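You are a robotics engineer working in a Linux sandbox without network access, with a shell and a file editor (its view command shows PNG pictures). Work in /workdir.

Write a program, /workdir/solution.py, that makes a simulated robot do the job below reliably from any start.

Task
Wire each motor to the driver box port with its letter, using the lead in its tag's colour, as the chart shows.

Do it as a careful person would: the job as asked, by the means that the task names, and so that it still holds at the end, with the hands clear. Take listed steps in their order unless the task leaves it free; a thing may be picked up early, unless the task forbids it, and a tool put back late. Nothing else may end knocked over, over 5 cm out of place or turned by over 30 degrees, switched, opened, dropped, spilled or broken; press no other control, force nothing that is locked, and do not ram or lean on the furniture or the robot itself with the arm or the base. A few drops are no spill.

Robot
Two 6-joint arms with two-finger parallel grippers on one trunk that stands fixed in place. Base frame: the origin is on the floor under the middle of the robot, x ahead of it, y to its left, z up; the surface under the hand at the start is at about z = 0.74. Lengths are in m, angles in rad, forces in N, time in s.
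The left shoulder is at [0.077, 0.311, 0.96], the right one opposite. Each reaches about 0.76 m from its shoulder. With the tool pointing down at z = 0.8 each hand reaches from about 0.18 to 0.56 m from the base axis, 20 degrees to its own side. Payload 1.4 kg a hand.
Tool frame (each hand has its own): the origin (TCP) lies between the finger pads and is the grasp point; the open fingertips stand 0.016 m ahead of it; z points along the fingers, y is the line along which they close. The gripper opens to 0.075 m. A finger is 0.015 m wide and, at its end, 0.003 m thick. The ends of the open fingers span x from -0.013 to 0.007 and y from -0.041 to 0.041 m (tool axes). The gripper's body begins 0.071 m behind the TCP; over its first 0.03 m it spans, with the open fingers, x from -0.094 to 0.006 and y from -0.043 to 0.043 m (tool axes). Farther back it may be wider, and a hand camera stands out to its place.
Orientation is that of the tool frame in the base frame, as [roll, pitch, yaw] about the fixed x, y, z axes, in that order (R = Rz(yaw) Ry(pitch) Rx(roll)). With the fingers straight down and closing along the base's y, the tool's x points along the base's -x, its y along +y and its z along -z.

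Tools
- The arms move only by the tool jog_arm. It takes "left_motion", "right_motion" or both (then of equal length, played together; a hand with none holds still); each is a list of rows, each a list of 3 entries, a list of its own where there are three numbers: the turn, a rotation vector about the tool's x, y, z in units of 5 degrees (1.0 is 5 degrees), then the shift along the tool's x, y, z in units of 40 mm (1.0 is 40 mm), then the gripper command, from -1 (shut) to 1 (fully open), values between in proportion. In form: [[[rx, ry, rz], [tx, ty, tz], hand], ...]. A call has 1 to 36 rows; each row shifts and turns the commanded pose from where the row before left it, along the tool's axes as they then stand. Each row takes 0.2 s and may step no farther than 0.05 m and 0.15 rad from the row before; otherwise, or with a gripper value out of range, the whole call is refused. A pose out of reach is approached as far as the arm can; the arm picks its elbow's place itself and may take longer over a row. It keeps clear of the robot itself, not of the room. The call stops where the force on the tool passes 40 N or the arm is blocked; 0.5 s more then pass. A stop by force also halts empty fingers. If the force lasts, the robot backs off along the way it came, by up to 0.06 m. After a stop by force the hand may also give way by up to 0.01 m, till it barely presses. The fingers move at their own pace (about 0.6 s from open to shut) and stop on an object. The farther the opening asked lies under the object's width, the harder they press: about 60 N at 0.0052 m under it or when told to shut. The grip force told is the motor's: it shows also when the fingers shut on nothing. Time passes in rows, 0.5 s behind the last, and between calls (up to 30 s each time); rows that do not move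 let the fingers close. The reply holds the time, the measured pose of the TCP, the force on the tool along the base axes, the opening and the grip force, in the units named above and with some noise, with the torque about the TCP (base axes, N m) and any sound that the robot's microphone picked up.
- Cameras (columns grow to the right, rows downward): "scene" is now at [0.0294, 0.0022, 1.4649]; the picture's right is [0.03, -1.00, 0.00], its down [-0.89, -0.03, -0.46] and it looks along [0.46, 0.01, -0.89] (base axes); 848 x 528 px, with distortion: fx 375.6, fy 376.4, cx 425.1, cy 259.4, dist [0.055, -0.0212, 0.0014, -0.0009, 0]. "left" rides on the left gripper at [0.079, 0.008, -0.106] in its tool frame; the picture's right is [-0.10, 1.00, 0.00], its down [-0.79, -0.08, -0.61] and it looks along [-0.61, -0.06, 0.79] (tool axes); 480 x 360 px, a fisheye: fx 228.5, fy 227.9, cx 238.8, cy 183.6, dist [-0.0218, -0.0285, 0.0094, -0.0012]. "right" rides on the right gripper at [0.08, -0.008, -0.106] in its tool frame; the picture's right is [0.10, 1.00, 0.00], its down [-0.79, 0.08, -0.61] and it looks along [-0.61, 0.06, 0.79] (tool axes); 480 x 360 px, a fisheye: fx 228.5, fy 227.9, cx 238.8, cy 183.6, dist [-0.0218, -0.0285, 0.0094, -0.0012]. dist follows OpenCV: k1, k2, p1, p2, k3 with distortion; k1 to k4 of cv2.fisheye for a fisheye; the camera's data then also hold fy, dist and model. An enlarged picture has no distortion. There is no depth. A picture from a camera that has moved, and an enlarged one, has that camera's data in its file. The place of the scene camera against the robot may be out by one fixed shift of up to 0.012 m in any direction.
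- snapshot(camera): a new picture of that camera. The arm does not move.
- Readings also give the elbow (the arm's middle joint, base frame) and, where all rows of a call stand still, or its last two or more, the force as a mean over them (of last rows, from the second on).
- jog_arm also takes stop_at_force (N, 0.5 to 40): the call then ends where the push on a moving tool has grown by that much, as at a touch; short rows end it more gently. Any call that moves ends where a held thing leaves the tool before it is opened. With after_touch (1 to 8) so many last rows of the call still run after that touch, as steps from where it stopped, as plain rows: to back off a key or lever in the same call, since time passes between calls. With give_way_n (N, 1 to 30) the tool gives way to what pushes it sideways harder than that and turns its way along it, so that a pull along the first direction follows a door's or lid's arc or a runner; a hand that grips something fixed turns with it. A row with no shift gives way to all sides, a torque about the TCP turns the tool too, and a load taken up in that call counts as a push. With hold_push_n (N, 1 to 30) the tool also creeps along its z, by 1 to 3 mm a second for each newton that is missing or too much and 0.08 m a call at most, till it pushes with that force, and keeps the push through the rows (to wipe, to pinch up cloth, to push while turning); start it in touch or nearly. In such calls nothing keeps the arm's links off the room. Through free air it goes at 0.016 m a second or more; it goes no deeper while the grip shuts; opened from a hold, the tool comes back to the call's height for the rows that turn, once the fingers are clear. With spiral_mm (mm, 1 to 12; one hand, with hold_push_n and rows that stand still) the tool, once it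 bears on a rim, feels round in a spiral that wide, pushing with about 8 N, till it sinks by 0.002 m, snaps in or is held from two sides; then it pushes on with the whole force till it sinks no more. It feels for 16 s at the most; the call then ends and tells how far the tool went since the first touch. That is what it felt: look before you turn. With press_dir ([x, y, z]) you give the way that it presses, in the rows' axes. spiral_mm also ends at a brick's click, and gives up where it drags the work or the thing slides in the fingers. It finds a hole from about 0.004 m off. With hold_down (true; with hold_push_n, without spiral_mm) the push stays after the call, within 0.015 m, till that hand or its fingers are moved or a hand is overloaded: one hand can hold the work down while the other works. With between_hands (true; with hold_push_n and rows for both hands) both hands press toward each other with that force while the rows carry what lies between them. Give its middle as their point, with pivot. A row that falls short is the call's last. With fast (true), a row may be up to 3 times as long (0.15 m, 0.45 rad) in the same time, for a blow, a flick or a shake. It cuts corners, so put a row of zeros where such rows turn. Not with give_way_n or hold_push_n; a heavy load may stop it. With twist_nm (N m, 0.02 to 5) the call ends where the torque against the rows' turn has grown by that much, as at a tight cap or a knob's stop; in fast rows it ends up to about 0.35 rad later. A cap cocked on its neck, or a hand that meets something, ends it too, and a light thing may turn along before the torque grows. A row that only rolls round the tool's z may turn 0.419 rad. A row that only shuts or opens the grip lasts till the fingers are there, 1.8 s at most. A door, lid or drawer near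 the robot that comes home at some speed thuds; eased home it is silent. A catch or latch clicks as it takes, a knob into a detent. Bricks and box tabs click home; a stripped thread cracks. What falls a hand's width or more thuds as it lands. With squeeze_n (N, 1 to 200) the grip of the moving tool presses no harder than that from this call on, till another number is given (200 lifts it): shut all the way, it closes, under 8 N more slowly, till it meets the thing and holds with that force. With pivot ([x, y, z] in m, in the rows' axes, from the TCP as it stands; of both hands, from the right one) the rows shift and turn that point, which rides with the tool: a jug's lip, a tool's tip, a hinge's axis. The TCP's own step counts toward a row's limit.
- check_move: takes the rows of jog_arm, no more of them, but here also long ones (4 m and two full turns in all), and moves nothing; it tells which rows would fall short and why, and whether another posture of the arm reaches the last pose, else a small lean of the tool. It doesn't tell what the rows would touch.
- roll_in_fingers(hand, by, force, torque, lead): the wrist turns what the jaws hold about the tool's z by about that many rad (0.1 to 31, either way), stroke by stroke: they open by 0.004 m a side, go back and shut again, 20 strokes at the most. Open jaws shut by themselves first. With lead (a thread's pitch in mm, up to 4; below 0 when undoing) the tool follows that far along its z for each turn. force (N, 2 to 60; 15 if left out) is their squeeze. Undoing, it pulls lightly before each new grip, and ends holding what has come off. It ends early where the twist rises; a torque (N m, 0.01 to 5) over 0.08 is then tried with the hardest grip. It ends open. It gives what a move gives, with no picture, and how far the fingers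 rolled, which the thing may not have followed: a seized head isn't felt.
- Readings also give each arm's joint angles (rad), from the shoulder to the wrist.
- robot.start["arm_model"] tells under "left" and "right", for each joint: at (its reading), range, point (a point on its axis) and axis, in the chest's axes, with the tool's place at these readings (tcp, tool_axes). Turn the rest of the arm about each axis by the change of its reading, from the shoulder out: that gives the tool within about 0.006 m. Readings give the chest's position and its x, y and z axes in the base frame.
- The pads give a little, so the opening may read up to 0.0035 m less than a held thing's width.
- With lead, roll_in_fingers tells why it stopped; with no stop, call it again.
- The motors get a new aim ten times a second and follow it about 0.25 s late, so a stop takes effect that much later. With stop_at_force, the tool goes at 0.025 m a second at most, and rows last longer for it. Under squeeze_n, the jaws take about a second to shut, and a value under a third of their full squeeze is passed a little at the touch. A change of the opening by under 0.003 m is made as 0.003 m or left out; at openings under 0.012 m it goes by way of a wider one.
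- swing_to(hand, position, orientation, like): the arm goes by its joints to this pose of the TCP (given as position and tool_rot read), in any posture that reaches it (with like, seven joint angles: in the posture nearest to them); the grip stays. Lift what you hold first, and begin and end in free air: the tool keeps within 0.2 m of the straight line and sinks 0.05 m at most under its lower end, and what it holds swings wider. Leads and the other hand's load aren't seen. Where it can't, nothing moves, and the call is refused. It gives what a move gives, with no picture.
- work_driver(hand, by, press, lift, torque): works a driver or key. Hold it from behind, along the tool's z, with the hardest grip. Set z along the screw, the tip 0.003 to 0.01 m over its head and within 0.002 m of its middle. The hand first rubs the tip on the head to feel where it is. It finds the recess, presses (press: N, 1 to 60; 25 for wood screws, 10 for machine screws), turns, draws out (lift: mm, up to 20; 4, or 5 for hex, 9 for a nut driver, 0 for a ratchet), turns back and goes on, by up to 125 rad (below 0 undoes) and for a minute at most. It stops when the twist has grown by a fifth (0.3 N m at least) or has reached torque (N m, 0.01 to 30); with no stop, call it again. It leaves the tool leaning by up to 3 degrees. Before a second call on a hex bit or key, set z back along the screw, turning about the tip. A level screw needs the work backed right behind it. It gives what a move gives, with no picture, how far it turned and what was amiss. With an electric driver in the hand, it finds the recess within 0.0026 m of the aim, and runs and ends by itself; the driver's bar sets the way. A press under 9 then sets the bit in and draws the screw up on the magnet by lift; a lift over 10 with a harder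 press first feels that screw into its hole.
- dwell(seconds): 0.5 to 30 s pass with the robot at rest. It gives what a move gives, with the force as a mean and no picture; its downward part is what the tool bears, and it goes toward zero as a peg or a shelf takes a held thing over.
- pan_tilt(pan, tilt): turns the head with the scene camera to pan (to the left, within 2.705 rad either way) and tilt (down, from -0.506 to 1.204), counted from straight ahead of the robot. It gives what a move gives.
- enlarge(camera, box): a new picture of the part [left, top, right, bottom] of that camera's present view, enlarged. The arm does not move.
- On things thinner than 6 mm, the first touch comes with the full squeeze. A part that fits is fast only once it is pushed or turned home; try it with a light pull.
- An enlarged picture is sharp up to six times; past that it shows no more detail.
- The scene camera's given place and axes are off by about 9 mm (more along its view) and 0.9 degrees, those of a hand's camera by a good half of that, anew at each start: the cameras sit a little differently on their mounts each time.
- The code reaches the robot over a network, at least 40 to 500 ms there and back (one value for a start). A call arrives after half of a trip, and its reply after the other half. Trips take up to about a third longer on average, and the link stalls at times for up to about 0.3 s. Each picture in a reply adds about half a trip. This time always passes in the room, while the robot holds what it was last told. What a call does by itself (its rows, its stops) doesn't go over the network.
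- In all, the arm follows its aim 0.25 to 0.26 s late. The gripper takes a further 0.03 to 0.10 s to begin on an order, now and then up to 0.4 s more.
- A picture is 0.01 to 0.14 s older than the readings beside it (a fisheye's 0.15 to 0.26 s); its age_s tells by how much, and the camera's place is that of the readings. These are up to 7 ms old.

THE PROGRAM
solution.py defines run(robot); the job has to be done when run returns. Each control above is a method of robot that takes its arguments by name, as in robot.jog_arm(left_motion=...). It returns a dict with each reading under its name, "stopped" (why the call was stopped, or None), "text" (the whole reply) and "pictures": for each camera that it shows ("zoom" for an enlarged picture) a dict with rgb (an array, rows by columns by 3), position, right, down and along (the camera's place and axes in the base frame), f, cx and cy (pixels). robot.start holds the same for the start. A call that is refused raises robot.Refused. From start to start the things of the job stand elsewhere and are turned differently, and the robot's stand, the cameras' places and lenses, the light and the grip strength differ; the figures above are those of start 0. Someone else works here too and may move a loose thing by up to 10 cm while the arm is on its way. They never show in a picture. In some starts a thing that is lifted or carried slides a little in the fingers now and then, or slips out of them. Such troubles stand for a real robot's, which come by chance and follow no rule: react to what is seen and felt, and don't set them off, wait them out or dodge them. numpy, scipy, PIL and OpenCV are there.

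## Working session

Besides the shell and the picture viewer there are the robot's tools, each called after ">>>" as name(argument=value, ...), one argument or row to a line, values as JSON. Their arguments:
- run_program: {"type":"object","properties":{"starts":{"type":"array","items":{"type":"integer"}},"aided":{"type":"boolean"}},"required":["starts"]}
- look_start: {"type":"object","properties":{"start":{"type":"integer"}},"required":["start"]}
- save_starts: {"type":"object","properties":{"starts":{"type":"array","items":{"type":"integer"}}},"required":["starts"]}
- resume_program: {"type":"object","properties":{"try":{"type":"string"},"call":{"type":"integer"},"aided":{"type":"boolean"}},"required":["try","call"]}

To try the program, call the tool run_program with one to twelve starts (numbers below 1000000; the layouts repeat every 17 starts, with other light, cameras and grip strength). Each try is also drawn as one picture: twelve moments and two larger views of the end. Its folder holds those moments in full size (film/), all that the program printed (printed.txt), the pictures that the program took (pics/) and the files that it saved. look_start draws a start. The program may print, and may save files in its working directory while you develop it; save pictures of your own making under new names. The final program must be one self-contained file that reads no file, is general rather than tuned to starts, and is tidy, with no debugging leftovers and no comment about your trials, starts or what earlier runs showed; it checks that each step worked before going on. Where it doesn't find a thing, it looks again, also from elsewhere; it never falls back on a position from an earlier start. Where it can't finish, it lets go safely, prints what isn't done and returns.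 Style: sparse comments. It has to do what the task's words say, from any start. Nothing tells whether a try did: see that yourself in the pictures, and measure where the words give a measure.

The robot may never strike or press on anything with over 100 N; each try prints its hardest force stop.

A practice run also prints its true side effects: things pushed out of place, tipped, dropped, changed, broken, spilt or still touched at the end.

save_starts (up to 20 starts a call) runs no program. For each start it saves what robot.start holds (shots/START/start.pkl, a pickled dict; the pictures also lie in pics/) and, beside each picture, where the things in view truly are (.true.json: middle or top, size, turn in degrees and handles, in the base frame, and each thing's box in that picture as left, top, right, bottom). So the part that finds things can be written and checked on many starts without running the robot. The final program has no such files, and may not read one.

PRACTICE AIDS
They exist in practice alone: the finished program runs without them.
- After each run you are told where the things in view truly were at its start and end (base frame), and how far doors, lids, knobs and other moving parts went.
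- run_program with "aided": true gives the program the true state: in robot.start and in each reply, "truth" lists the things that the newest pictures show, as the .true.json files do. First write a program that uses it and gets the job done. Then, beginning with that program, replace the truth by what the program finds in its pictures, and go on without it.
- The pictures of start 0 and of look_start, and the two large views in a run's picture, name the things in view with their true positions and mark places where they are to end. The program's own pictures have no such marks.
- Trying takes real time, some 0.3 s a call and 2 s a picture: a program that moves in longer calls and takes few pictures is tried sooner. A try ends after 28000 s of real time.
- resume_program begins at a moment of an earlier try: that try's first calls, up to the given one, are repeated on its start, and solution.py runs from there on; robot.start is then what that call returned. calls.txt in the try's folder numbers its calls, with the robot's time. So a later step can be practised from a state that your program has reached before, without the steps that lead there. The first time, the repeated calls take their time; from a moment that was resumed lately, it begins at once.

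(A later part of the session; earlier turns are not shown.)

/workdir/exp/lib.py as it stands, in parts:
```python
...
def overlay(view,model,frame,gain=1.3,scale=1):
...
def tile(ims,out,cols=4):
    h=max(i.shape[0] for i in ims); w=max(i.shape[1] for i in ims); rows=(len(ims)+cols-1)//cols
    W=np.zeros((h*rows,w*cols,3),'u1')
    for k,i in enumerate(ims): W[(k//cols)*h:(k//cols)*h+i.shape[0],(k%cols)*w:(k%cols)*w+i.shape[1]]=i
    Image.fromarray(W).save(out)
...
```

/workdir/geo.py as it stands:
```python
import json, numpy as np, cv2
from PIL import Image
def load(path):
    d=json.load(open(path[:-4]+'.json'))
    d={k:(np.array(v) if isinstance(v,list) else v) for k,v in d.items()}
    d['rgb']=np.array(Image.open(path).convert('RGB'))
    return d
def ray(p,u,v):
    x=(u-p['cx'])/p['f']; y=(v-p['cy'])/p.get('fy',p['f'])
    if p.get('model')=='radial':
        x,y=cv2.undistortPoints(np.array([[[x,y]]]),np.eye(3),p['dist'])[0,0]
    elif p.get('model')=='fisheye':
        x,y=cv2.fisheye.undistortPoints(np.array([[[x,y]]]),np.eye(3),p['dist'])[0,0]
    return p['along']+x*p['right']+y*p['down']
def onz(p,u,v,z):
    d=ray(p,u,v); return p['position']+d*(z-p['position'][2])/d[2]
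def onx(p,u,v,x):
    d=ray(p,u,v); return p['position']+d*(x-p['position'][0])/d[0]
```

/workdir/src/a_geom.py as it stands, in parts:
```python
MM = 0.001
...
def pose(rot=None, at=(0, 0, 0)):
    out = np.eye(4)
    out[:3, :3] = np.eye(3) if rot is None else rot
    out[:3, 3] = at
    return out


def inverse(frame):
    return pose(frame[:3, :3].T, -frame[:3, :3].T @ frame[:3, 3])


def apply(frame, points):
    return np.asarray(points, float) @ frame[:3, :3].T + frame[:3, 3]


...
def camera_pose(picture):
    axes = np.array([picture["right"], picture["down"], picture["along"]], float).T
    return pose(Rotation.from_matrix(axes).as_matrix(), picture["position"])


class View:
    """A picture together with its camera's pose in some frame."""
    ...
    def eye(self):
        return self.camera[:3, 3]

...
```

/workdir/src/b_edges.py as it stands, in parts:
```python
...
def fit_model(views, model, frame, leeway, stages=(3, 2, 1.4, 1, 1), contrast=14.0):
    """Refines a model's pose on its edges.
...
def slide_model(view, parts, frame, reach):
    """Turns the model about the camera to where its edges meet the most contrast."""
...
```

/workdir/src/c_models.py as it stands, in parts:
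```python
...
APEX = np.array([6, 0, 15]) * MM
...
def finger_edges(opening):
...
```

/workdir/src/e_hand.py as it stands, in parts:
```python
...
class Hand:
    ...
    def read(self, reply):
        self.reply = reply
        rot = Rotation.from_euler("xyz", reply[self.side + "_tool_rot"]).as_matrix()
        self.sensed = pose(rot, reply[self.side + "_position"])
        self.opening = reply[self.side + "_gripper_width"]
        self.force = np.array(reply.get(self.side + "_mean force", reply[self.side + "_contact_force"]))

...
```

```bash
cd /workdir && cat src/c_models.py src/d_scene.py src/e_hand.py exp/lib.py exp/e2.py
```

```text
COLOURS = ("red", "yellow", "green", "blue")

# Rig frame: the origin is on the table under the middle of the box's front, x points into the box.
PORT_Y = np.array([57, 19, -19, -57]) * MM
MOTOR_Y = np.array([220, 142, -142, -220]) * MM
SOCKET_Z = 35 * MM
BOX = np.array([(0, -85, 0), (80, 85, 74.2)]) * MM
SOCKET_BLOCK = np.array([(-0.2, -14, 23.6), (13, 14, 47.6)]) * MM
MOTOR_BODY = np.array([(12.6, -21, 0), (54, 21, 56)]) * MM
MOTOR_PLATE = np.array([(-0.3, -36, 0), (59.5, 36, 3.5)]) * MM
MOTOR_SHAFT = np.array([(30, -3, 56), (36, 3, 80)]) * MM
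FRONT = np.array([-1.0, 0.0, 0.0])

# Outlines of the letters, in hundredths of their height.
GLYPHS = {
    "X": [(-25, 100), (-6, 100), (-1, 65), (4, 100), (24, 100), (15, 53), (26, 0), (6, 0), (-1, 38), (-8, 0),
          (-27, 0), (-17, 53)],
    "Y": [(-26, 100), (-7, 100), (-1, 65), (5, 100), (25, 100), (8, 32), (8, 0), (-10, 0), (-10, 32)],
    "Z": [(-21, 100), (21, 100), (21, 84), (-3, 18), (20, 18), (20, 0), (-23, 0), (-23, 18), (-1, 82), (-21, 82)],
    "E": [(-21, 100), (20, 100), (20, 82), (-1, 82), (-1, 61), (19, 61), (19, 42), (-1, 42), (-1, 19), (21, 19),
          (21, 0), (-21, 0)],
}

# Plug frame: the origin is the middle of the body, x points along the nose.
PLUG_BODY = np.array([(-13, -8, -6.5), (13, 8, 6.5)]) * MM
PLUG_NOSE = np.array([(13, -5.8, -2.65), (21, 5.8, 2.65)]) * MM
CABLE_RADIUS = 2 * MM

# Tool frame: the corner of the fingers that comes lowest when the tool leans forward.
APEX = np.array([6, 0, 15]) * MM
FULL_OPENING = 0.075


def at_y(box, y):
    return box + (0, y, 0)


RIG_SOLIDS = np.array([BOX] + [at_y(part, y) for y in MOTOR_Y for part in (SOCKET_BLOCK, MOTOR_BODY, MOTOR_SHAFT)])


def upright_rectangle(x, y, z, half_width, half_height):
    return [(x, y + a * half_width, z + b * half_height) for a, b in ((-1, -1), (1, -1), (1, 1), (-1, 1))]


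def level_rectangle(near, far, y, half_width, z):
    return [(near, y - half_width, z), (far, y - half_width, z), (far, y + half_width, z), (near, y + half_width, z)]


def vent_slots():
    return [level_rectangle(40.1 * MM, 70.65 * MM, (59.4 - 8.85 * i) * MM, 1.9 * MM, BOX[1, 2]) for i in range(14)]


def top_letter(letter, y):
    return [((5.5 + 0.217 * v) * MM, y - 0.217 * u * MM, BOX[1, 2]) for u, v in GLYPHS[letter]]


class RigModel:
    """The edges of the driver box and the four motors; letters are those over the ports, once known."""

    def __init__(self, letters=""):
        parts = [polygon_edges(slot, UP, pitch=8 * MM) for slot in vent_slots()]
        for y in PORT_Y:
            parts.append(polygon_edges(upright_rectangle(0, y, SOCKET_Z - 0.1 * MM, 6.5 * MM, 3.6 * MM), FRONT))
        for y, letter in zip(PORT_Y, letters):
            front = [(0, y - 0.19 * u * MM, (49.2 + 0.193 * v) * MM) for u, v in GLYPHS[letter]]
            parts += [polygon_edges(front, FRONT, pitch=2.5 * MM), polygon_edges(top_letter(letter, y), UP, pitch=4 * MM)]
        for y in MOTOR_Y:
            hole = upright_rectangle(-0.25 * MM, y, SOCKET_Z + 0.1 * MM, 6.5 * MM, 3.6 * MM)
            tag = level_rectangle(1.05 * MM, 11.8 * MM, y, 11.9 * MM, 47.7 * MM)
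            parts += [polygon_edges(hole, FRONT), polygon_edges(tag, UP, pitch=3 * MM)]
            for x, side in itertools.product((8.7 * MM, 50.8 * MM), (-1, 1)):
                parts.append(ring_edges(np.array([x, y + side * 27.05 * MM, 4.5 * MM]), UP, 3.8 * MM, 8))
        self.fixed = Edges.join(parts)

    def __call__(self, eye):
        parts = [self.fixed, outline_edges(*BOX, 2 * MM, eye, pitch=8 * MM)]
        for y in MOTOR_Y:
            parts.append(outline_edges(*at_y(SOCKET_BLOCK, y), 0.8 * MM, eye, pitch=2.5 * MM))
            parts.append(outline_edges(*at_y(MOTOR_PLATE, y), 0.5 * MM, eye, dark_inside=True, pitch=6 * MM))
        edges = Edges.join(parts)
        return [(edges.pick(~hidden_by(RIG_SOLIDS, edges.points, eye, 1.1 * MM)), "white")]


class PlugModel:
    def __init__(self, colour, nose=True):
        self.colour, self.nose = colour, nose

    def __call__(self, eye):
        spacing = dict(pitch=1.2 * MM, trim=0.3 * MM)
        body = outline_edges(*PLUG_BODY, 1.4 * MM, eye, **spacing)
        root, tail = np.array([-13 * MM, 0, 0]), np.array([-21 * MM, 0, 0])
        tail_end = np.array([(-40, -3.2, -3.2), (-13.5, 3.2, 3.2)]) * MM
        parts = [body.pick(~hidden_by([tail_end], body.points, eye, 0))]
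        if unit(eye - root) @ FRONT > 0.35:
            ring = ring_edges(root, FRONT, 3.95 * MM, 24)
            ring = ring.pick(ring.dark @ unit(eye * (0, 1, 1)) > 0)
            ring.dark *= -1
            side = unit(np.cross(FRONT, eye))
            flanks = Edges.join([line_edges(root + s * side * 3.95 * MM, tail + s * side * 2.9 * MM, -s * side, **spacing)
                                 for s in (-1, 1)])
            behind = flanks.points + (flanks.points - eye) * ((root[0] - flanks.points[:, :1]) / (flanks.points - eye)[:, :1])
            parts += [ring, flanks.pick(np.all(np.abs(behind[:, 1:]) < PLUG_BODY[1, 1:] - MM, 1))]
        layers = [(Edges.join(parts), self.colour)]
        if self.nose:
            nose = outline_edges(*PLUG_NOSE, 0.2 * MM, eye, **spacing)
            layers.append((nose.pick(~hidden_by([PLUG_BODY], nose.points, eye, -0.4 * MM)), "white"))
        return layers


def finger_edges(opening):
    parts = []
    for side in (-1, 1):
        def point(x, out, z):
            return np.array([x * MM, side * (opening / 2 + out * MM), z * MM])
        parts.append(line_edges(point(6, 2.85, 13), point(6.9, 6.75, -10), (0, -side, 0), pitch=MM))
        parts.append(line_edges(point(5.5, 0.3, 14.8), point(5.5, 2, 14.8), (0, 0, -1), pitch=0.15 * MM, trim=0))
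        parts.append(line_edges(point(-9, 0, 13.3), point(-34, 0, -14.5), (0, side, 0), pitch=2 * MM))
    return Edges.join(parts)


def hand_hulls(opening):
    """Convex pieces that together enclose the fingers and the gripper's body, in the tool frame."""
    tip = [(7, 0, 16), (7, 3, 16), (-8, 0, 16), (-8, 3, 16), (7, 0, -14), (7, 8, -14), (-35, 0, -14), (-35, 8, -14)]
    base = tip[4:] + [(9, 0, -71), (9, 24, -71), (9, 26, -45), (-75, 0, -50), (-100, 0, -71), (-100, 24, -71)]
    hulls = [(np.array(part) * MM + (0, opening / 2, 0)) * (1, side, 1) for part in (tip, base) for side in (-1, 1)]
    return hulls + [grid((-0.1, 0.012), (-0.05, 0.05), (-0.11, -0.066))]


def block(view, hull, margin):
    """Marks the part of the view that a convex body covers."""
    pairs = np.array(list(itertools.combinations(hull, 2)))
    points = np.concatenate([pairs[:, 0] + share * (pairs[:, 1] - pairs[:, 0]) for share in (0, 0.33, 0.67, 1)])
    outline = cv2.convexHull(np.clip(view.project(points), -5000, 5000).astype(np.int32))
    cv2.fillConvexPoly(view.blocked, outline, 1.0)
    width = 2 * margin * view.focal[0] / norm(np.mean(hull, 0) - view.eye) + 2
    cv2.polylines(view.blocked, [outline], True, 1.0, int(round(width)))


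def corners(box):
    return grid(*np.transpose(box))
def pixel_box(view, points, margin=0):
    pixels = view.project(points)
    low = np.clip(pixels.min(0) - margin, 0, view.size - 12)
    high = np.clip(pixels.max(0) + margin, low + 12, view.size)
    return [int(round(value)) for value in (*low, *high)]


def top_view(view, image, frame, xs, ys, z):
    """The picture as it would lie on a level plane of frame; rows run along x, columns along y."""
    points = apply(frame, grid(xs, ys, [z]))
    return sample(image, view.project(points).reshape(len(xs), len(ys), 2))


def box_candidates(view, table_z):
    """Places where the picture looks like the lid of the driver box, best first."""
    cell = 2 * MM
    fine = np.ones((320, 680), np.float32)
    for shape in vent_slots() + [top_letter("X", y) for y in PORT_Y]:
        cv2.fillPoly(fine, [np.round((np.array(shape)[:, 1::-1] - BOX[0, 1::-1]) / cell * 8).astype(np.int32)], 0.0)
    lid = cv2.GaussianBlur(cv2.resize(fine, (85, 40), interpolation=cv2.INTER_AREA), (0, 0), 1.1)[1:-1, 1:-1]
    xs, ys = np.arange(0.2, 0.9, cell), np.arange(-0.6, 0.6, cell)
    found = []
    for yaw in np.radians(np.arange(-30, 31, 3)):
        frame = flat(0, 0, table_z, yaw)
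        match = cv2.matchTemplate(top_view(view, view.layer("grey"), frame, xs, ys, BOX[1, 2]), lid, cv2.TM_CCOEFF_NORMED)
        row, column = np.unravel_index(np.argmax(match), match.shape)
        shift = (xs[row] - 1.5 * cell, ys[column] - 1.5 * cell - BOX[0, 1], 0)
        found.append((float(match[row, column]), frame @ pose(at=shift)))
    return [frame for _, frame in sorted(found, key=lambda item: -item[0])]


def letter_scores(views, rig, near, height, y, z):
    """How much a letter that lies flat on the rig looks like each known one (either way of contrast)."""
    middle = apply(rig, (near + height / 2, y, z))
    view = min(views, key=lambda v: norm(v.project(middle) - v.size / 2))
    us, vs = np.linspace(-0.48, 0.48, 41), np.linspace(-0.09, 1.09, 50)
    patch = top_view(view, view.rgb, rig, near + height * vs, y - height * us, z)
    ground = np.median(patch[8:-8, [1, 2, 3, -4, -3, -2]].reshape(-1, 3), 0)
    ink = norm(patch - ground).astype(np.float32)
    scores = {}
    for letter, outline in GLYPHS.items():
        glyph = np.zeros((42, 31), np.float32)
        cv2.fillPoly(glyph, [np.round((np.array(outline) * 0.415 + (15, 0)) * 16).astype(np.int32)], 1.0, shift=4)
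        scores[letter] = float(cv2.matchTemplate(ink, cv2.GaussianBlur(glyph, (0, 0), 1.3), cv2.TM_CCOEFF_NORMED).max())
    return scores, ground


def best_order(scores, names):
    return max(itertools.permutations(names), key=lambda order: sum(row[name] for row, name in zip(scores, order)))


def read_labels(views, rig):
    """The ports' letters, and the letter and colour of each motor's tag, from left to right."""
    ports = [letter_scores(views, rig, 5.5 * MM, 21.7 * MM, y, BOX[1, 2])[0] for y in PORT_Y]
    tags = [letter_scores(views, rig, 1.7 * MM, 9.5 * MM, y, 47.7 * MM) for y in MOTOR_Y]
    tints = [{colour: colour_strength(ground, colour) / ground.max() for colour in COLOURS} for _, ground in tags]
    return best_order(ports, GLYPHS), best_order([scores for scores, _ in tags], GLYPHS), best_order(tints, COLOURS)
JOINTS = [0, 1, 3, 4, 5, 6]
DOWNWARD = np.diag([-1.0, 1.0, -1.0])


def leaning(yaw, lean):
    """The tool pointing down and forward by lean, with its camera behind it."""
    return turn([0, 0, yaw]) @ turn([0, -lean, 0]) @ DOWNWARD


def between(start, end, share):
    rot = start[:3, :3] @ turn(share * turn_of(start[:3, :3].T @ end[:3, :3]))
    return pose(rot, start[:3, 3] + share * (end[:3, 3] - start[:3, 3]))


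def gap(start, end):
    return norm(end[:3, 3] - start[:3, 3]), norm(turn_of(start[:3, :3].T @ end[:3, :3]))


class Arm:
    def __init__(self, start, side):
        model = start["arm_model"][side]
        chest = pose(np.array(start["chest axes"]).T, start["chest position"])
        self.home = np.array(model["at"])[JOINTS]
        self.limits = np.array(model["range"])[JOINTS]
        self.points = apply(chest, np.array(model["point"])[JOINTS])
        self.axes = unit(np.array(model["axis"])[JOINTS] @ chest[:3, :3].T)
        self.tool = chest @ pose(turn(turn_of(np.array(model["tool_axes"]).T)), model["tcp"])

    def forward(self, angles):
        frame, points, axes = np.eye(4), [], []
        for point, axis, rot in zip(self.points, self.axes, turn(self.axes * (angles - self.home)[:, None])):
            points.append(apply(frame, point))
            axes.append(frame[:3, :3] @ axis)
            frame = frame @ pose(rot, point - rot @ point)
        return frame @ self.tool, np.array(points), np.array(axes)

    def solve(self, target, angles=None):
        """Joint angles for a tool pose, or None where it is out of reach."""
        if angles is None:
            toward = target[:2, 3] - self.points[0, :2]
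            swing = np.arctan2(toward[1], toward[0]) * self.axes[0, 2]
            angles = np.array([swing, 0.6, 1.8, 0.4, 1.57, 0.0])
        for _ in range(25):
            frame, points, axes = self.forward(angles)
            miss = np.r_[target[:3, 3] - frame[:3, 3], 0.3 * turn_of(target[:3, :3] @ frame[:3, :3].T)]
            if norm(miss) < 2e-5:
                return angles
            jacobian = np.r_[np.cross(axes, frame[:3, 3] - points).T, 0.3 * axes.T]
            change = jacobian.T @ np.linalg.solve(jacobian @ jacobian.T + 1e-5 * np.eye(6), miss)
            angles = np.clip(angles + change * min(1.0, 0.6 / np.abs(change).max()), *self.limits.T)
        return None

    def ease(self, target):
        """How far (rad) the pose keeps from the joints' ends and a stretched elbow; below 0 out of reach."""
        angles = self.solve(target)
        if angles is None:
            return -1.0
        room = np.minimum(angles - self.limits[:, 0], self.limits[:, 1] - angles)
        return float(min(3 * room.min(), angles[2] - 0.35))


class Hand:
    """One arm. Poses given to it are true ones; its readings are off by offset and skew."""

    def __init__(self, robot, side):
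        self.robot, self.side = robot, side
        self.sign = 1 if side == "left" else -1
        self.arm = Arm(robot.start, side)
        self.read(robot.start)
        self.aim = self.sensed.copy()
        self.order = min(self.opening, FULL_OPENING)
        self.camera = inverse(self.sensed) @ camera_pose(robot.start["pictures"][side])
        self.offset, self.skew = np.zeros(3), np.eye(3)
        self.wide = View(robot.start["pictures"][side], self.camera)

    def read(self, reply):
        self.reply = reply
        rot = Rotation.from_euler("xyz", reply[self.side + "_tool_rot"]).as_matrix()
        self.sensed = pose(rot, reply[self.side + "_position"])
        self.opening = reply[self.side + "_gripper_width"]
        self.force = np.array(reply.get(self.side + "_mean force", reply[self.side + "_contact_force"]))

    @property
    def tool(self):
        return pose(self.sensed[:3, :3] @ self.skew, self.sensed[:3, 3] + self.offset)

    def as_read(self, tool):
        return pose(tool[:3, :3] @ self.skew.T, tool[:3, 3] - self.offset)

    def learn(self, tool):
        """Takes in the tool's true pose as a picture showed it."""
        self.skew = self.sensed[:3, :3].T @ tool[:3, :3]
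        self.offset = tool[:3, 3] - self.sensed[:3, 3]

    def jog(self, aims, rest=0, **options):
        """Plays one row for each aim; returns why it was stopped, or None."""
        aims = list(aims) + [aims[-1] if len(aims) else self.aim] * rest
        grip = float(np.clip(2 * self.order / FULL_OPENING - 1, -1, 1))
        for first in range(0, len(aims), 36):
            rows = []
            for aim in aims[first:first + 36]:
                step = inverse(self.aim) @ aim
                rows.append([(turn_of(step[:3, :3]) / np.radians(5)).tolist(), (step[:3, 3] / 0.04).tolist(), grip])
                self.aim = aim
            self.read(self.robot.jog_arm(**{self.side + "_motion": rows}, **options))
            if self.reply["stopped"]:
                self.aim = self.sensed.copy()
                return self.reply["stopped"]
        return None

    def move(self, *tools, speed=0.2, **options):
        """Goes through true tool poses on straight lines, starting and ending gently."""
        stops = [self.aim] + [self.as_read(tool) for tool in tools]
        lengths = [max(shift / (0.2 * speed), angle / min(0.14, 0.8 * speed), 1e-6)
                   for shift, angle in itertools.starmap(gap, zip(stops, stops[1:]))]
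        marks = np.r_[0, np.cumsum(lengths)]
        count = int(np.ceil(marks[-1] + (1.5 if marks[-1] > 1 else 0)))
        pace = np.minimum(np.minimum(np.arange(count), np.arange(count)[::-1]) * 0.4 + 0.45, 1)
        aims = []
        for mark in np.cumsum(pace) / pace.sum() * marks[-1]:
            leg = min(np.searchsorted(marks, mark), len(lengths)) - 1
            aims.append(between(stops[leg], stops[leg + 1], (mark - marks[leg]) / lengths[leg]))
        return self.jog(aims, **options)

    def set_opening(self, opening):
        self.order = opening
        return self.jog([self.aim])

    def view(self, picture):
        view = View(picture, self.camera)
        for hull in hand_hulls(self.opening):
            block(view, hull, 0.8 * MM)
        return view

    def look(self):
        self.wide = self.view(self.robot.snapshot(camera=self.side)["pictures"][self.side])
        return self.wide

    def look_closely(self, point, half_width):
        """An enlarged view around a point of the tool frame."""
        self.wide.camera = self.camera
        middle = np.clip(self.wide.project(point), 60, self.wide.size - 60)
        half = np.clip(half_width * self.wide.focal[0] / norm(point - self.wide.eye), 30, 120)
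        box = np.r_[np.maximum(middle - half, 0), np.minimum(middle + half, self.wide.size)]
        return self.view(self.robot.enlarge(camera=self.side, box=[int(v) for v in box])["pictures"]["zoom"])

    def find_fingers(self):
        """Corrects the camera's place on the tool from where it sees the fingertips."""
        view = self.look_closely(APEX, self.opening / 2 + 0.022)
        view.blocked[:] = 0
        parts = [(finger_edges(self.opening), "grey")]
        frame = slide_model(view, parts, np.eye(4), 14 * MM)
        frame = pose(at=apply(frame, APEX) - APEX)
        fit = fit_model([view], lambda eye: parts, frame, [0.01] * 3 + [0.002] * 3, stages=(4, 3, 2, 1.4, 1, 1))
        if fit.share > 0.7:
            self.camera = inverse(fit.frame) @ self.camera
        return fit.share > 0.7
import sys; sys.path.insert(0,'/workdir')
import geo, pickle, glob, time, json
for f in sorted(glob.glob('/workdir/src/*.py')): exec(compile(open(f).read(),f,'exec'))
from PIL import Image
np.set_printoptions(precision=4,suppress=True,linewidth=200)
def overlay(view,model,frame,gain=1.3,scale=1):
    im=cv2.resize(np.clip(view.rgb*gain+view.blocked[...,None]*[0,0,40],0,255).astype('u1'),None,fx=scale,fy=scale,interpolation=cv2.INTER_CUBIC)
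    for e,l in model(apply(inverse(frame),view.eye)):
        if not len(e.rows): continue
        t=Trace(view,frame,e,l)
        if not len(t.points): continue
        off,st,step=t.search(1)
        for p,o,s,k in zip(t.pixels,off,st,step): cv2.circle(im,tuple(np.round(((p+0.5)*scale-0.5)*16).astype(int)),18,(0,255,255) if abs(o/k)<1.5 and s>7 else (255,0,255),-1,cv2.LINE_AA,4)
    return im
def tile(ims,out,cols=4):
    h=max(i.shape[0] for i in ims); w=max(i.shape[1] for i in ims); rows=(len(ims)+cols-1)//cols
    W=np.zeros((h*rows,w*cols,3),'u1')
    for k,i in enumerate(ims): W[(k//cols)*h:(k//cols)*h+i.shape[0],(k%cols)*w:(k%cols)*w+i.shape[1]]=i
    Image.fromarray(W).save(out)
def eul(T): return np.degrees(Rotation.from_matrix(T[:3,:3]).as_euler('xyz')).round(2)
import pickle
np.set_printoptions(precision=1,suppress=True,linewidth=200)
def run(robot):
    H={s:Hand(robot,s) for s in ('left','right')}
    for h in H.values(): h.move(pose(leaning(0,0.3),(0.2,h.sign*0.55,1.0)))
    v=View(robot.snapshot(camera='scene')['pictures']['scene'])
    rig=box_candidates(v,0.74)[0]; model=RigModel('YXEZ')
    log=[]
    for h,y in ((H['right'],MOTOR_Y[2]),(H['left'],PORT_Y[1])):
        h.order=0.04
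        R=leaning(0,np.radians(35))
        h.move(pose(R,(0.35,h.sign*0.3,0.82)))
        c0=h.camera.copy(); ok=h.find_fingers(); print('fingers',ok,(h.camera[:3,3]-c0[:3,3])*1000)
        goal=pose(R,apply(rig,(-0.06,y,0.046)))
        h.move(goal)
        def meas(first=False):
            T=inverse(h.tool)@rig
            if first:
                w=h.look(); e=model(apply(inverse(T),w.eye))[0][0]
                T=slide_model(w,[(e.pick(abs(e.points[:,1]-y)<0.1),'white')],T,0.025)
                T=fit_model([w],model,T,[.01,.01,.01,.05,.05,.05]).frame
            z=h.look_closely(apply(T,(0,y,0.03)),0.06)
            f=fit_model([z],model,T,[.01,.01,.01,.05,.05,.05]); h.learn(rig@inverse(f.frame))
            q=h.arm.solve(h.sensed); qc=h.arm.solve(h.aim)
            print('cmd',(h.aim[:3,3]-goal[:3,3])*1000,'read',(h.sensed[:3,3]-goal[:3,3])*1000,'off',h.offset*1000,'skew',np.degrees(turn_of(h.skew)),'dq',(qc-q)*1000,'%.2f'%f.share)
            log.append((h.side,h.aim,h.sensed,h.tool,q,qc))
        meas(True)
        for d in [(0,2,0)]*3+[(0,-2,0)]*4+[(0,0,2)]*3+[(0,0,-2)]*4+[(3,0,0)]*5+[(-3,0,0)]*3:
            h.jog([pose(at=np.array(d)*MM)@h.aim]); meas()
        h.move(pose(R,(0.35,h.sign*0.3,0.82)))
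    pickle.dump(log,open('log.pkl','wb'))
```

View /workdir/start0/pics/000_scene.png

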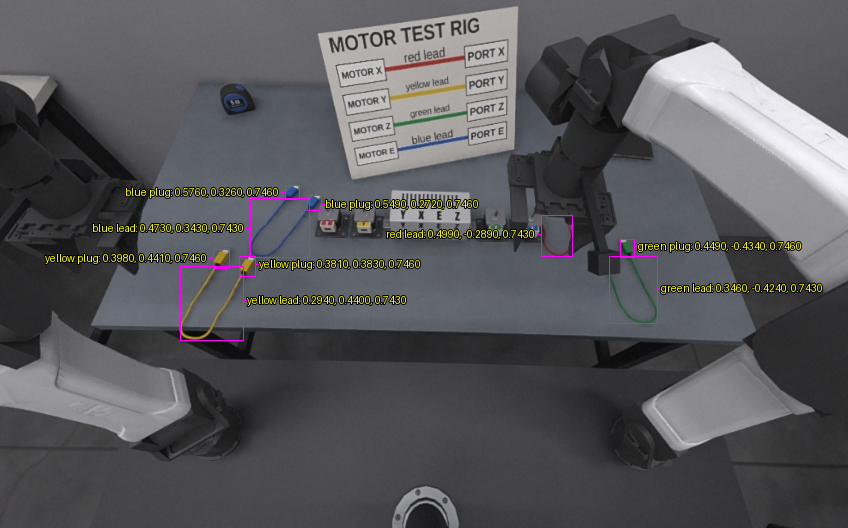

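```bash
cd /workdir && ls runs/006_start7/pics | head -30; ls runs/006_start7/pics | wc -l; cat runs/006_start7/printed.txt | head -60; cat runs/006_start7/calls.txt | head -20; cat exp/fingerfit.py; cat geo.py
```

```text
000_left.json
000_left.png
000_right.json
000_right.png
000_scene.json
000_scene.png
003_scene.json
003_scene.png
005_zoom.json
005_zoom.png
008_right.json
008_right.png
009_zoom.json
009_zoom.png
011_zoom.json
011_zoom.png
013_zoom.json
013_zoom.png
015_zoom.json
015_zoom.png
017_zoom.json
017_zoom.png
020_zoom.json
020_zoom.png
022_zoom.json
022_zoom.png
024_zoom.json
024_zoom.png
026_zoom.json
026_zoom.png
108
fingers False [0. 0. 0.]
cmd [0. 0. 0.] read [-1.3 -0.  -0.2] off [ 0.8 17.5  9.5] skew [-1.1 -3.7  0. ] dq [ -0.    4.4 -10.5  10.3   4.4   4. ] 0.66
cmd [0. 2. 0.] read [0.1 2.  0.2] off [ 0.7 17.5  9.4] skew [-1.1 -3.6  0.1] dq [ 2.1  3.2 -7.4 11.7  6.6  6.6] 0.70
cmd [0. 4. 0.] read [-0.   3.2  0.6] off [ 0.4 17.3  9.2] skew [-1.2 -3.5  0.1] dq [ 3.1  5.1 -8.4 10.2  5.3  7.2] 0.66
cmd [0. 6. 0.] read [0.3 5.1 1.2] off [ 0.8 17.7  9.3] skew [-1.1 -3.5  0.1] dq [ 4.4  6.7 -8.1  9.4  7.8  8.7] 0.62
cmd [0. 4. 0.] read [0.4 4.9 1.3] off [ 0.6 17.9  9.3] skew [-1.2 -3.4  0. ] dq [ 0.1  4.6 -4.2  7.6  5.1  5.1] 0.59
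cmd [0. 2. 0.] read [0.6 3.6 0.8] off [ 0.  19.   9.5] skew [-1.3 -3.4 -0.1] dq [-2.3  0.9  0.4  3.9  1.4  0.8] 0.61
cmd [0. 0. 0.] read [-1.   0.8 -0.7] off [ 0.1 19.4  9. ] skew [-1.3 -3.5 -0.2] dq [-2.3 -0.8 -1.6  0.6  0.9 -1. ] 0.67
cmd [ 0. -2.  0.] read [-2.1 -2.1 -2.6] off [-0.3 19.   9.1] skew [-1.3 -3.6 -0.2] dq [-2.7 -5.  -1.8 -1.8 -2.1 -1.5] 0.65
cmd [ 0. -2.  2.] read [-1.2 -3.1 -0.8] off [-0.2 18.9  8.5] skew [-1.3 -3.6 -0.2] dq [-0.1 -5.8 -3.2  3.5 -2.9 -0.1] 0.60
cmd [ 0. -2.  4.] read [-0.3 -2.9  1.5] off [-0.2 19.1  8.8] skew [-1.3 -3.6 -0.1] dq [ 0.4 -5.8 -3.8  8.6 -2.8  0.6] 0.67
cmd [ 0. -2.  6.] read [-1.6 -2.8  2.2] off [ 0.3 18.5  8.7] skew [-1.3 -3.7 -0.1] dq [-1.1 -7.7 -5.4  7.6 -2.9 -0.2] 0.65
cmd [ 0. -2.  4.] read [-1.7 -3.1  2.4] off [ 0.3 18.7  9. ] skew [-1.3 -3.6 -0.1] dq [-0.5 -1.1 -4.7  0.3 -2.6  0.3] 0.64
cmd [ 0. -2.  2.] read [-0.8 -3.   2.5] off [ 0.1 18.9  9.3] skew [-1.2 -3.6 -0.1] dq [ 0.2  4.  -3.9 -0.9 -2.4  1.3] 0.66
cmd [ 0. -2.  0.] read [-0.1 -1.9  3.1] off [ 0.  18.3  9.2] skew [-1.3 -3.6 -0.1] dq [-1.9  9.9 -2.4 -3.5 -4.1 -0.1] 0.69
cmd [ 0. -2. -2.] read [-0.2 -2.5  0.9] off [ 0.3 18.9  9.3] skew [-1.3 -3.6 -0.2] dq [-0.2  9.4 -1.1 -7.1 -2.7 -0.3] 0.66
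cmd [ 3. -2. -2.] read [ 1.3 -2.4 -1.5] off [-0.1 18.5  9.4] skew [-1.3 -3.6 -0.2] dq [-2.7  5.2 -5.9 -1.2 -4.9 -1.4] 0.60
cmd [ 6. -2. -2.] read [ 5.8 -1.4  0.2] off [-0.6 19.1  9.5] skew [-1.2 -3.7 -0.2] dq [-3.   7.1 -2.7 -0.7 -4.8 -2.8] 0.62
cmd [ 9. -2. -2.] read [ 8.5 -1.5 -0.1] off [-0.2 19.   9.7] skew [-1.3 -3.7 -0.1] dq [-4.   7.4 -6.   3.6 -7.1 -3.3] 0.65
cmd [12. -2. -2.] read [12.1 -1.8  1.2] off [-0.2 18.8  9.4] skew [-1.3 -3.6 -0.1] dq [-2.4 10.7 -5.9  2.9 -5.9 -1.4] 0.65
cmd [15. -2. -2.] read [14.6 -1.7  0.4] off [ 0.  18.6  9.5] skew [-1.2 -3.6 -0.1] dq [-2.9  9.8 -9.   7.2 -5.1 -0. ] 0.67
cmd [12. -2. -2.] read [12.9 -2.4 -1.1] off [ 0.2 18.4  9.1] skew [-1.3 -3.6 -0.2] dq [-0.5  1.4  0.1  1.9 -5.8 -0. ] 0.68
cmd [ 9. -2. -2.] read [ 9.5 -2.8 -3.5] off [ 1.  17.5  9.1] skew [-1.  -3.6  0. ] dq [ 1.  -5.9  3.4 -0.3 -1.9  4.7] 0.68
cmd [ 6. -2. -2.] read [ 5.5 -4.2 -4.4] off [ 1.  17.2  8.6] skew [-1.1 -3.7  0. ] dq [ 2.8 -6.5  2.1 -3.9 -1.8  6.5] 0.67
fingers False [0. 0. 0.]
cmd [ 0. -0.  0.] read [0.4 0.6 0.4] off [-17.1  16.   -1. ] skew [ 0.2 -0.   2. ] dq [ 1.7  2.7 -4.2  5.2  1.2  3.2] 0.80
cmd [0. 2. 0.] read [1.8 2.2 1.3] off [-18.7  12.2  -1.7] skew [-1.3  0.1  1.1] dq [3.  1.1 2.6 1.  0.9 1.2] 0.77
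cmd [0. 4. 0.] read [-0.4  3.6 -1.4] off [-18.3  14.6  -1.6] skew [0.1 0.  2.1] dq [-1.3 -4.2  1.9 -0.5 -0.6 -1.6] 0.82
cmd [0. 6. 0.] read [-2.2  6.  -3.2] off [-16.4  15.7  -2.5] skew [ 1.1 -0.3  3.3] dq [-3.6 -7.1  1.  -4.5 -2.5 -3.8] 0.80
cmd [0. 4. 0.] read [-3.   5.3 -3.8] off [-16.   15.7  -1.7] skew [ 0.7 -0.2  2.8] dq [-2.5 -4.2 -7.5  1.5 -1.8 -1.1] 0.75
cmd [0. 2. 0.] read [-2.6  3.9 -2.7] off [-17.   15.8  -1.5] skew [ 0.2 -0.1  2.2] dq [  0.1   0.5 -11.4   4.6   1.7   1.5] 0.80
cmd [ 0. -0.  0.] read [-0.4  3.1 -1.1] off [-18.4  14.6  -1.5] skew [ 0.1 -0.   2.1] dq [  4.8   3.1 -10.4   5.7   1.3   2.1] 0.78
cmd [ 0. -2.  0.] read [-0.1 -0.6  0.1] off [-18.5  17.4  -2.1] skew [ 0.4 -0.9  2.3] dq [ 2.3  4.6 -9.2  8.   0.9  2.6] 0.80
cmd [ 0. -2.  2.] read [-0.9 -0.9  1.1] off [-17.3  16.2  -1.6] skew [0.1 0.  2. ] dq [  1.2   3.3 -10.8   9.6   2.6   3.1] 0.85
cmd [ 0. -2.  4.] read [-1.2  0.1  0.7] off [-17.6  15.7  -1.5] skew [-0. -0.  2.] dq [  2.8  -1.7 -11.5  11.1   3.9   4.5] 0.83
cmd [ 0. -2.  6.] read [-2.4 -0.2  0.9] off [-17.3  16.1  -1.7] skew [0.1 0.  2.1] dq [  0.2  -5.9 -10.9   9.3   2.    2. ] 0.84
cmd [ 0. -2.  4.] read [-1.3  1.8  0.3] off [-18.8  11.7  -0.7] skew [-1.3  0.1  1.1] dq [ 5.5 -2.7 -9.2  3.1  3.7  2.7] 0.78
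cmd [ 0. -2.  2.] read [-2.6 -0.   0.5] off [-17.4  15.8  -1.1] skew [0.1 0.  2.1] dq [ 0.3  2.9 -9.4 -0.9  2.   2.1] 0.84
cmd [ 0. -2.  0.] read [-2.1 -0.8  0.7] off [-17.1  16.1  -1.2] skew [0.2 0.  2.1] dq [-0.5  6.2 -5.7 -6.   1.2  0.5] 0.84
cmd [ 0. -2. -2.] read [-0.9 -1.4  0.5] off [-16.9  16.3  -1.5] skew [0.5 0.  2.4] dq [ 0.3  9.9 -6.2 -1.9  2.2  2.2] 0.84
cmd [ 3. -2. -2.] read [ 0.8 -1.1 -1.8] off [-17.9  15.3  -1.4] skew [ 0.5 -0.   2.5] dq [ -1.1   6.8 -10.6   1.8   0.6  -2.2] 0.89
cmd [ 6. -2. -2.] read [ 5.2 -2.9 -0.1] off [-18.2  13.5  -1.6] skew [-0.  0.  2.] dq [-3.1  7.3 -6.5  4.4 -2.1 -2. ] 0.91
cmd [ 9. -2. -2.] read [ 8.5 -2.2 -0.6] off [-18.5  13.6  -1.2] skew [-0.  -0.1  2.1] dq [-1.6  6.6 -7.7  6.1 -2.4 -2.4] 0.88
cmd [12. -2. -2.] read [11.6 -2.1 -0.7] off [-18.3  13.7  -1.3] skew [ 0.1 -0.   2.2] dq [-2.   6.6 -9.1  8.5 -4.5 -2.4] 0.90
cmd [15. -2. -2.] read [14.9 -1.6 -0.7] off [-18.2  13.8  -1.3] skew [0.1 0.  2.1] dq [-2.   6.5 -9.4  9.  -8.1 -2.4] 0.91
cmd [12. -2. -2.] read [13.2 -1.5 -1.4] off [-17.7  14.5  -1.8] skew [-0.2  0.   2. ] dq [ 0.8  0.4  0.   2.9 -4.5  0.6] 0.85
cmd [ 9. -2. -2.] read [ 9.5 -0.3 -4.1] off [-17.2  15.8  -1.8] skew [-0.1  0.1  2. ] dq [ 2.  -6.   2.3 -1.1 -3.5  2.8] 0.85
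cmd [ 6. -2. -2.] read [ 6.   0.5 -6.1] off [-17.5  16.4  -2.1] skew [-0.1  0.1  1.9] dq [ 3.3 -9.7  1.   0.2 -1.4  4.2] 0.83
1 1.6 s jog_arm
2 3.2 s jog_arm
3 3.4 s snapshot
4 6.9 s jog_arm
5 7.0 s enlarge
6 9.3 s jog_arm
7 9.4 s snapshot
8 9.8 s enlarge
9 10.8 s jog_arm
10 10.9 s enlarge
11 11.9 s jog_arm
12 12.0 s enlarge
13 13.0 s jog_arm
14 13.1 s enlarge
15 14.1 s jog_arm
16 14.2 s enlarge
17 15.2 s jog_arm
18 15.3 s enlarge
19 16.3 s jog_arm
20 16.4 s enlarge
import sys; sys.path.insert(0,'/workdir')
import geo, pickle, glob
for f in ('0_head','a_geom','b_edges'): exec(open(f'/workdir/src/{f}.py').read())
from PIL import Image
from scipy.optimize import least_squares
np.set_printoptions(precision=2,suppress=True,linewidth=200)
d=pickle.load(open('shots/7/start.pkl','rb'))
tool=pose(Rotation.from_euler('xyz',d['right_tool_rot']).as_matrix(),d['right_position'])
cam=inverse(tool)@camera_pose(d['pictures']['right'])
D='runs/005_start7/pics/'
W=[0.075,0.0399,0.016]
V=[View(geo.load(D+n+'_zoom.png'),cam.copy()) for n in ('057','060','063')]
tips=[]
for v in V:
    g=cv2.GaussianBlur(v.rgb.max(2),(0,0),1); m=cv2.morphologyEx((g<58).astype('u1'),cv2.MORPH_OPEN,np.ones((3,3),'u1'))
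    v.m=m
clicks=[((50,180),(391,208)),((129,183),(313,199)),((122,121),(284,135))]
def res(x):
    out=[]
    for v,w,c in zip(V,W,clicks):
        v.camera[:3,3]=cam[:3,3]+x[:3]*MM
        out+=list((v.project([[0.0055,-w/2-x[3]*MM,0.0147],[0.0055,w/2+x[3]*MM,0.0147]])-c).ravel())
    return out
r=least_squares(res,np.zeros(4)); print(r.x,r.fun); res(r.x)
def back(v,uv):
    ray=v.rays([uv])[0]; n=np.array([1,0,0.035]); t=(0.0065-n@v.eye)/(n@ray); return v.eye+t*ray
for v,w in zip(V,W):
    print('w',w)
    for row in range(110,480,30):
        xs=np.nonzero(np.diff(v.m[row].astype(int)))[0]+0.5
        print(row,[ (back(v,(x,row))*1000-np.array([0,np.sign(back(v,(x,row))[1])*w*500,0]))[1:] for x in xs][:5])
v=View(geo.load(D+'059_right.png'),V[0].camera)
for uv in ((113,270),(125,235),(342,266),(333,232),(120,295),(345,300),(193,272),(262,276)): print(uv,back(v,uv)*1000)
import json, numpy as np, cv2
from PIL import Image
def load(path):
    d=json.load(open(path[:-4]+'.json'))
    d={k:(np.array(v) if isinstance(v,list) else v) for k,v in d.items()}
    d['rgb']=np.array(Image.open(path).convert('RGB'))
    return d
def ray(p,u,v):
    x=(u-p['cx'])/p['f']; y=(v-p['cy'])/p.get('fy',p['f'])
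    if p.get('model')=='radial':
        x,y=cv2.undistortPoints(np.array([[[x,y]]]),np.eye(3),p['dist'])[0,0]
    elif p.get('model')=='fisheye':
        x,y=cv2.fisheye.undistortPoints(np.array([[[x,y]]]),np.eye(3),p['dist'])[0,0]
    return p['along']+x*p['right']+y*p['down']
def onz(p,u,v,z):
    d=ray(p,u,v); return p['position']+d*(z-p['position'][2])/d[2]
def onx(p,u,v,x):
    d=ray(p,u,v); return p['position']+d*(x-p['position'][0])/d[0]
```

```bash
cd /workdir && ls runs/006_start7/pics | grep png | tr '\n' ' '; cat > exp/t2.py <<'E'
exec(open('/workdir/exp/lib.py').read())
d=pickle.load(open('shots/7/start.pkl','rb'))
ims=[]
for side,f,w in (('right','runs/006_start7/pics/005_zoom.png',0.04),('left',sys.argv[1],0.04),('right','runs/005_start7/pics/057_zoom.png',0.075),('right','runs/005_start7/pics/063_zoom.png',0.016)):
    tool=pose(Rotation.from_euler('xyz',d[side+'_tool_rot']).as_matrix(),d[side+'_position'])
    cam=inverse(tool)@camera_pose(d['pictures'][side])
    view=View(geo.load(f),cam)
    parts=[(finger_edges(w),'grey')]
    ims.append(overlay(view,lambda e:parts,np.eye(4),2))
    frame = slide_model(view, parts, np.eye(4), 14 * MM)
    frame = pose(at=apply(frame, APEX) - APEX)
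    ims.append(overlay(view,lambda e:parts,frame,2))
    fit = fit_model([view], lambda eye: parts, frame, [0.01] * 3 + [0.002] * 3, stages=(4, 3, 2, 1.4, 1, 1))
    ims.append(overlay(view,lambda e:parts,fit.frame,2))
    print(frame[:3,3]*1000,fit.frame[:3,3]*1000,fit.share)
tile(ims,'tmp/a.png',3)
E
```

```text
000_left.png 000_right.png 000_scene.png 003_scene.png 005_zoom.png 008_right.png 009_zoom.png 011_zoom.png 013_zoom.png 015_zoom.png 017_zoom.png 020_zoom.png 022_zoom.png 024_zoom.png 026_zoom.png 028_zoom.png 031_zoom.png 033_zoom.png 035_zoom.png 037_zoom.png 039_zoom.png 042_zoom.png 044_zoom.png 046_zoom.png 048_zoom.png 050_zoom.png 053_zoom.png 055_zoom.png 057_zoom.png 061_zoom.png 063_left.png 064_zoom.png 066_zoom.png 069_zoom.png 071_zoom.png 073_zoom.png 075_zoom.png 077_zoom.png 080_zoom.png 082_zoom.png 084_zoom.png 086_zoom.png 088_zoom.png 091_zoom.png 093_zoom.png 095_zoom.png 097_zoom.png 099_zoom.png 102_zoom.png 104_zoom.png 106_zoom.png 108_zoom.png 110_zoom.png 113_zoom.png 
```

```bash
cd /workdir && python3 exp/t2.py runs/006_start7/pics/061_zoom.png
```

```text
[ 6.9881 -4.3515  4.3081] [ 9.4685 -4.7777 -0.7916] 0.42574257425742573
[-4.3736 -2.8781 -3.0009] [-8.7075 -2.7862  5.0976] 0.6559139784946236
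[ 4.3297 -5.4047  2.8463] [ 4.8197 -4.5995 -4.3179] 0.6421052631578947
[ 2.132  -5.0936  1.5482] [ 5.2552 -4.8616 -3.7991] 0.9662921348314607
```

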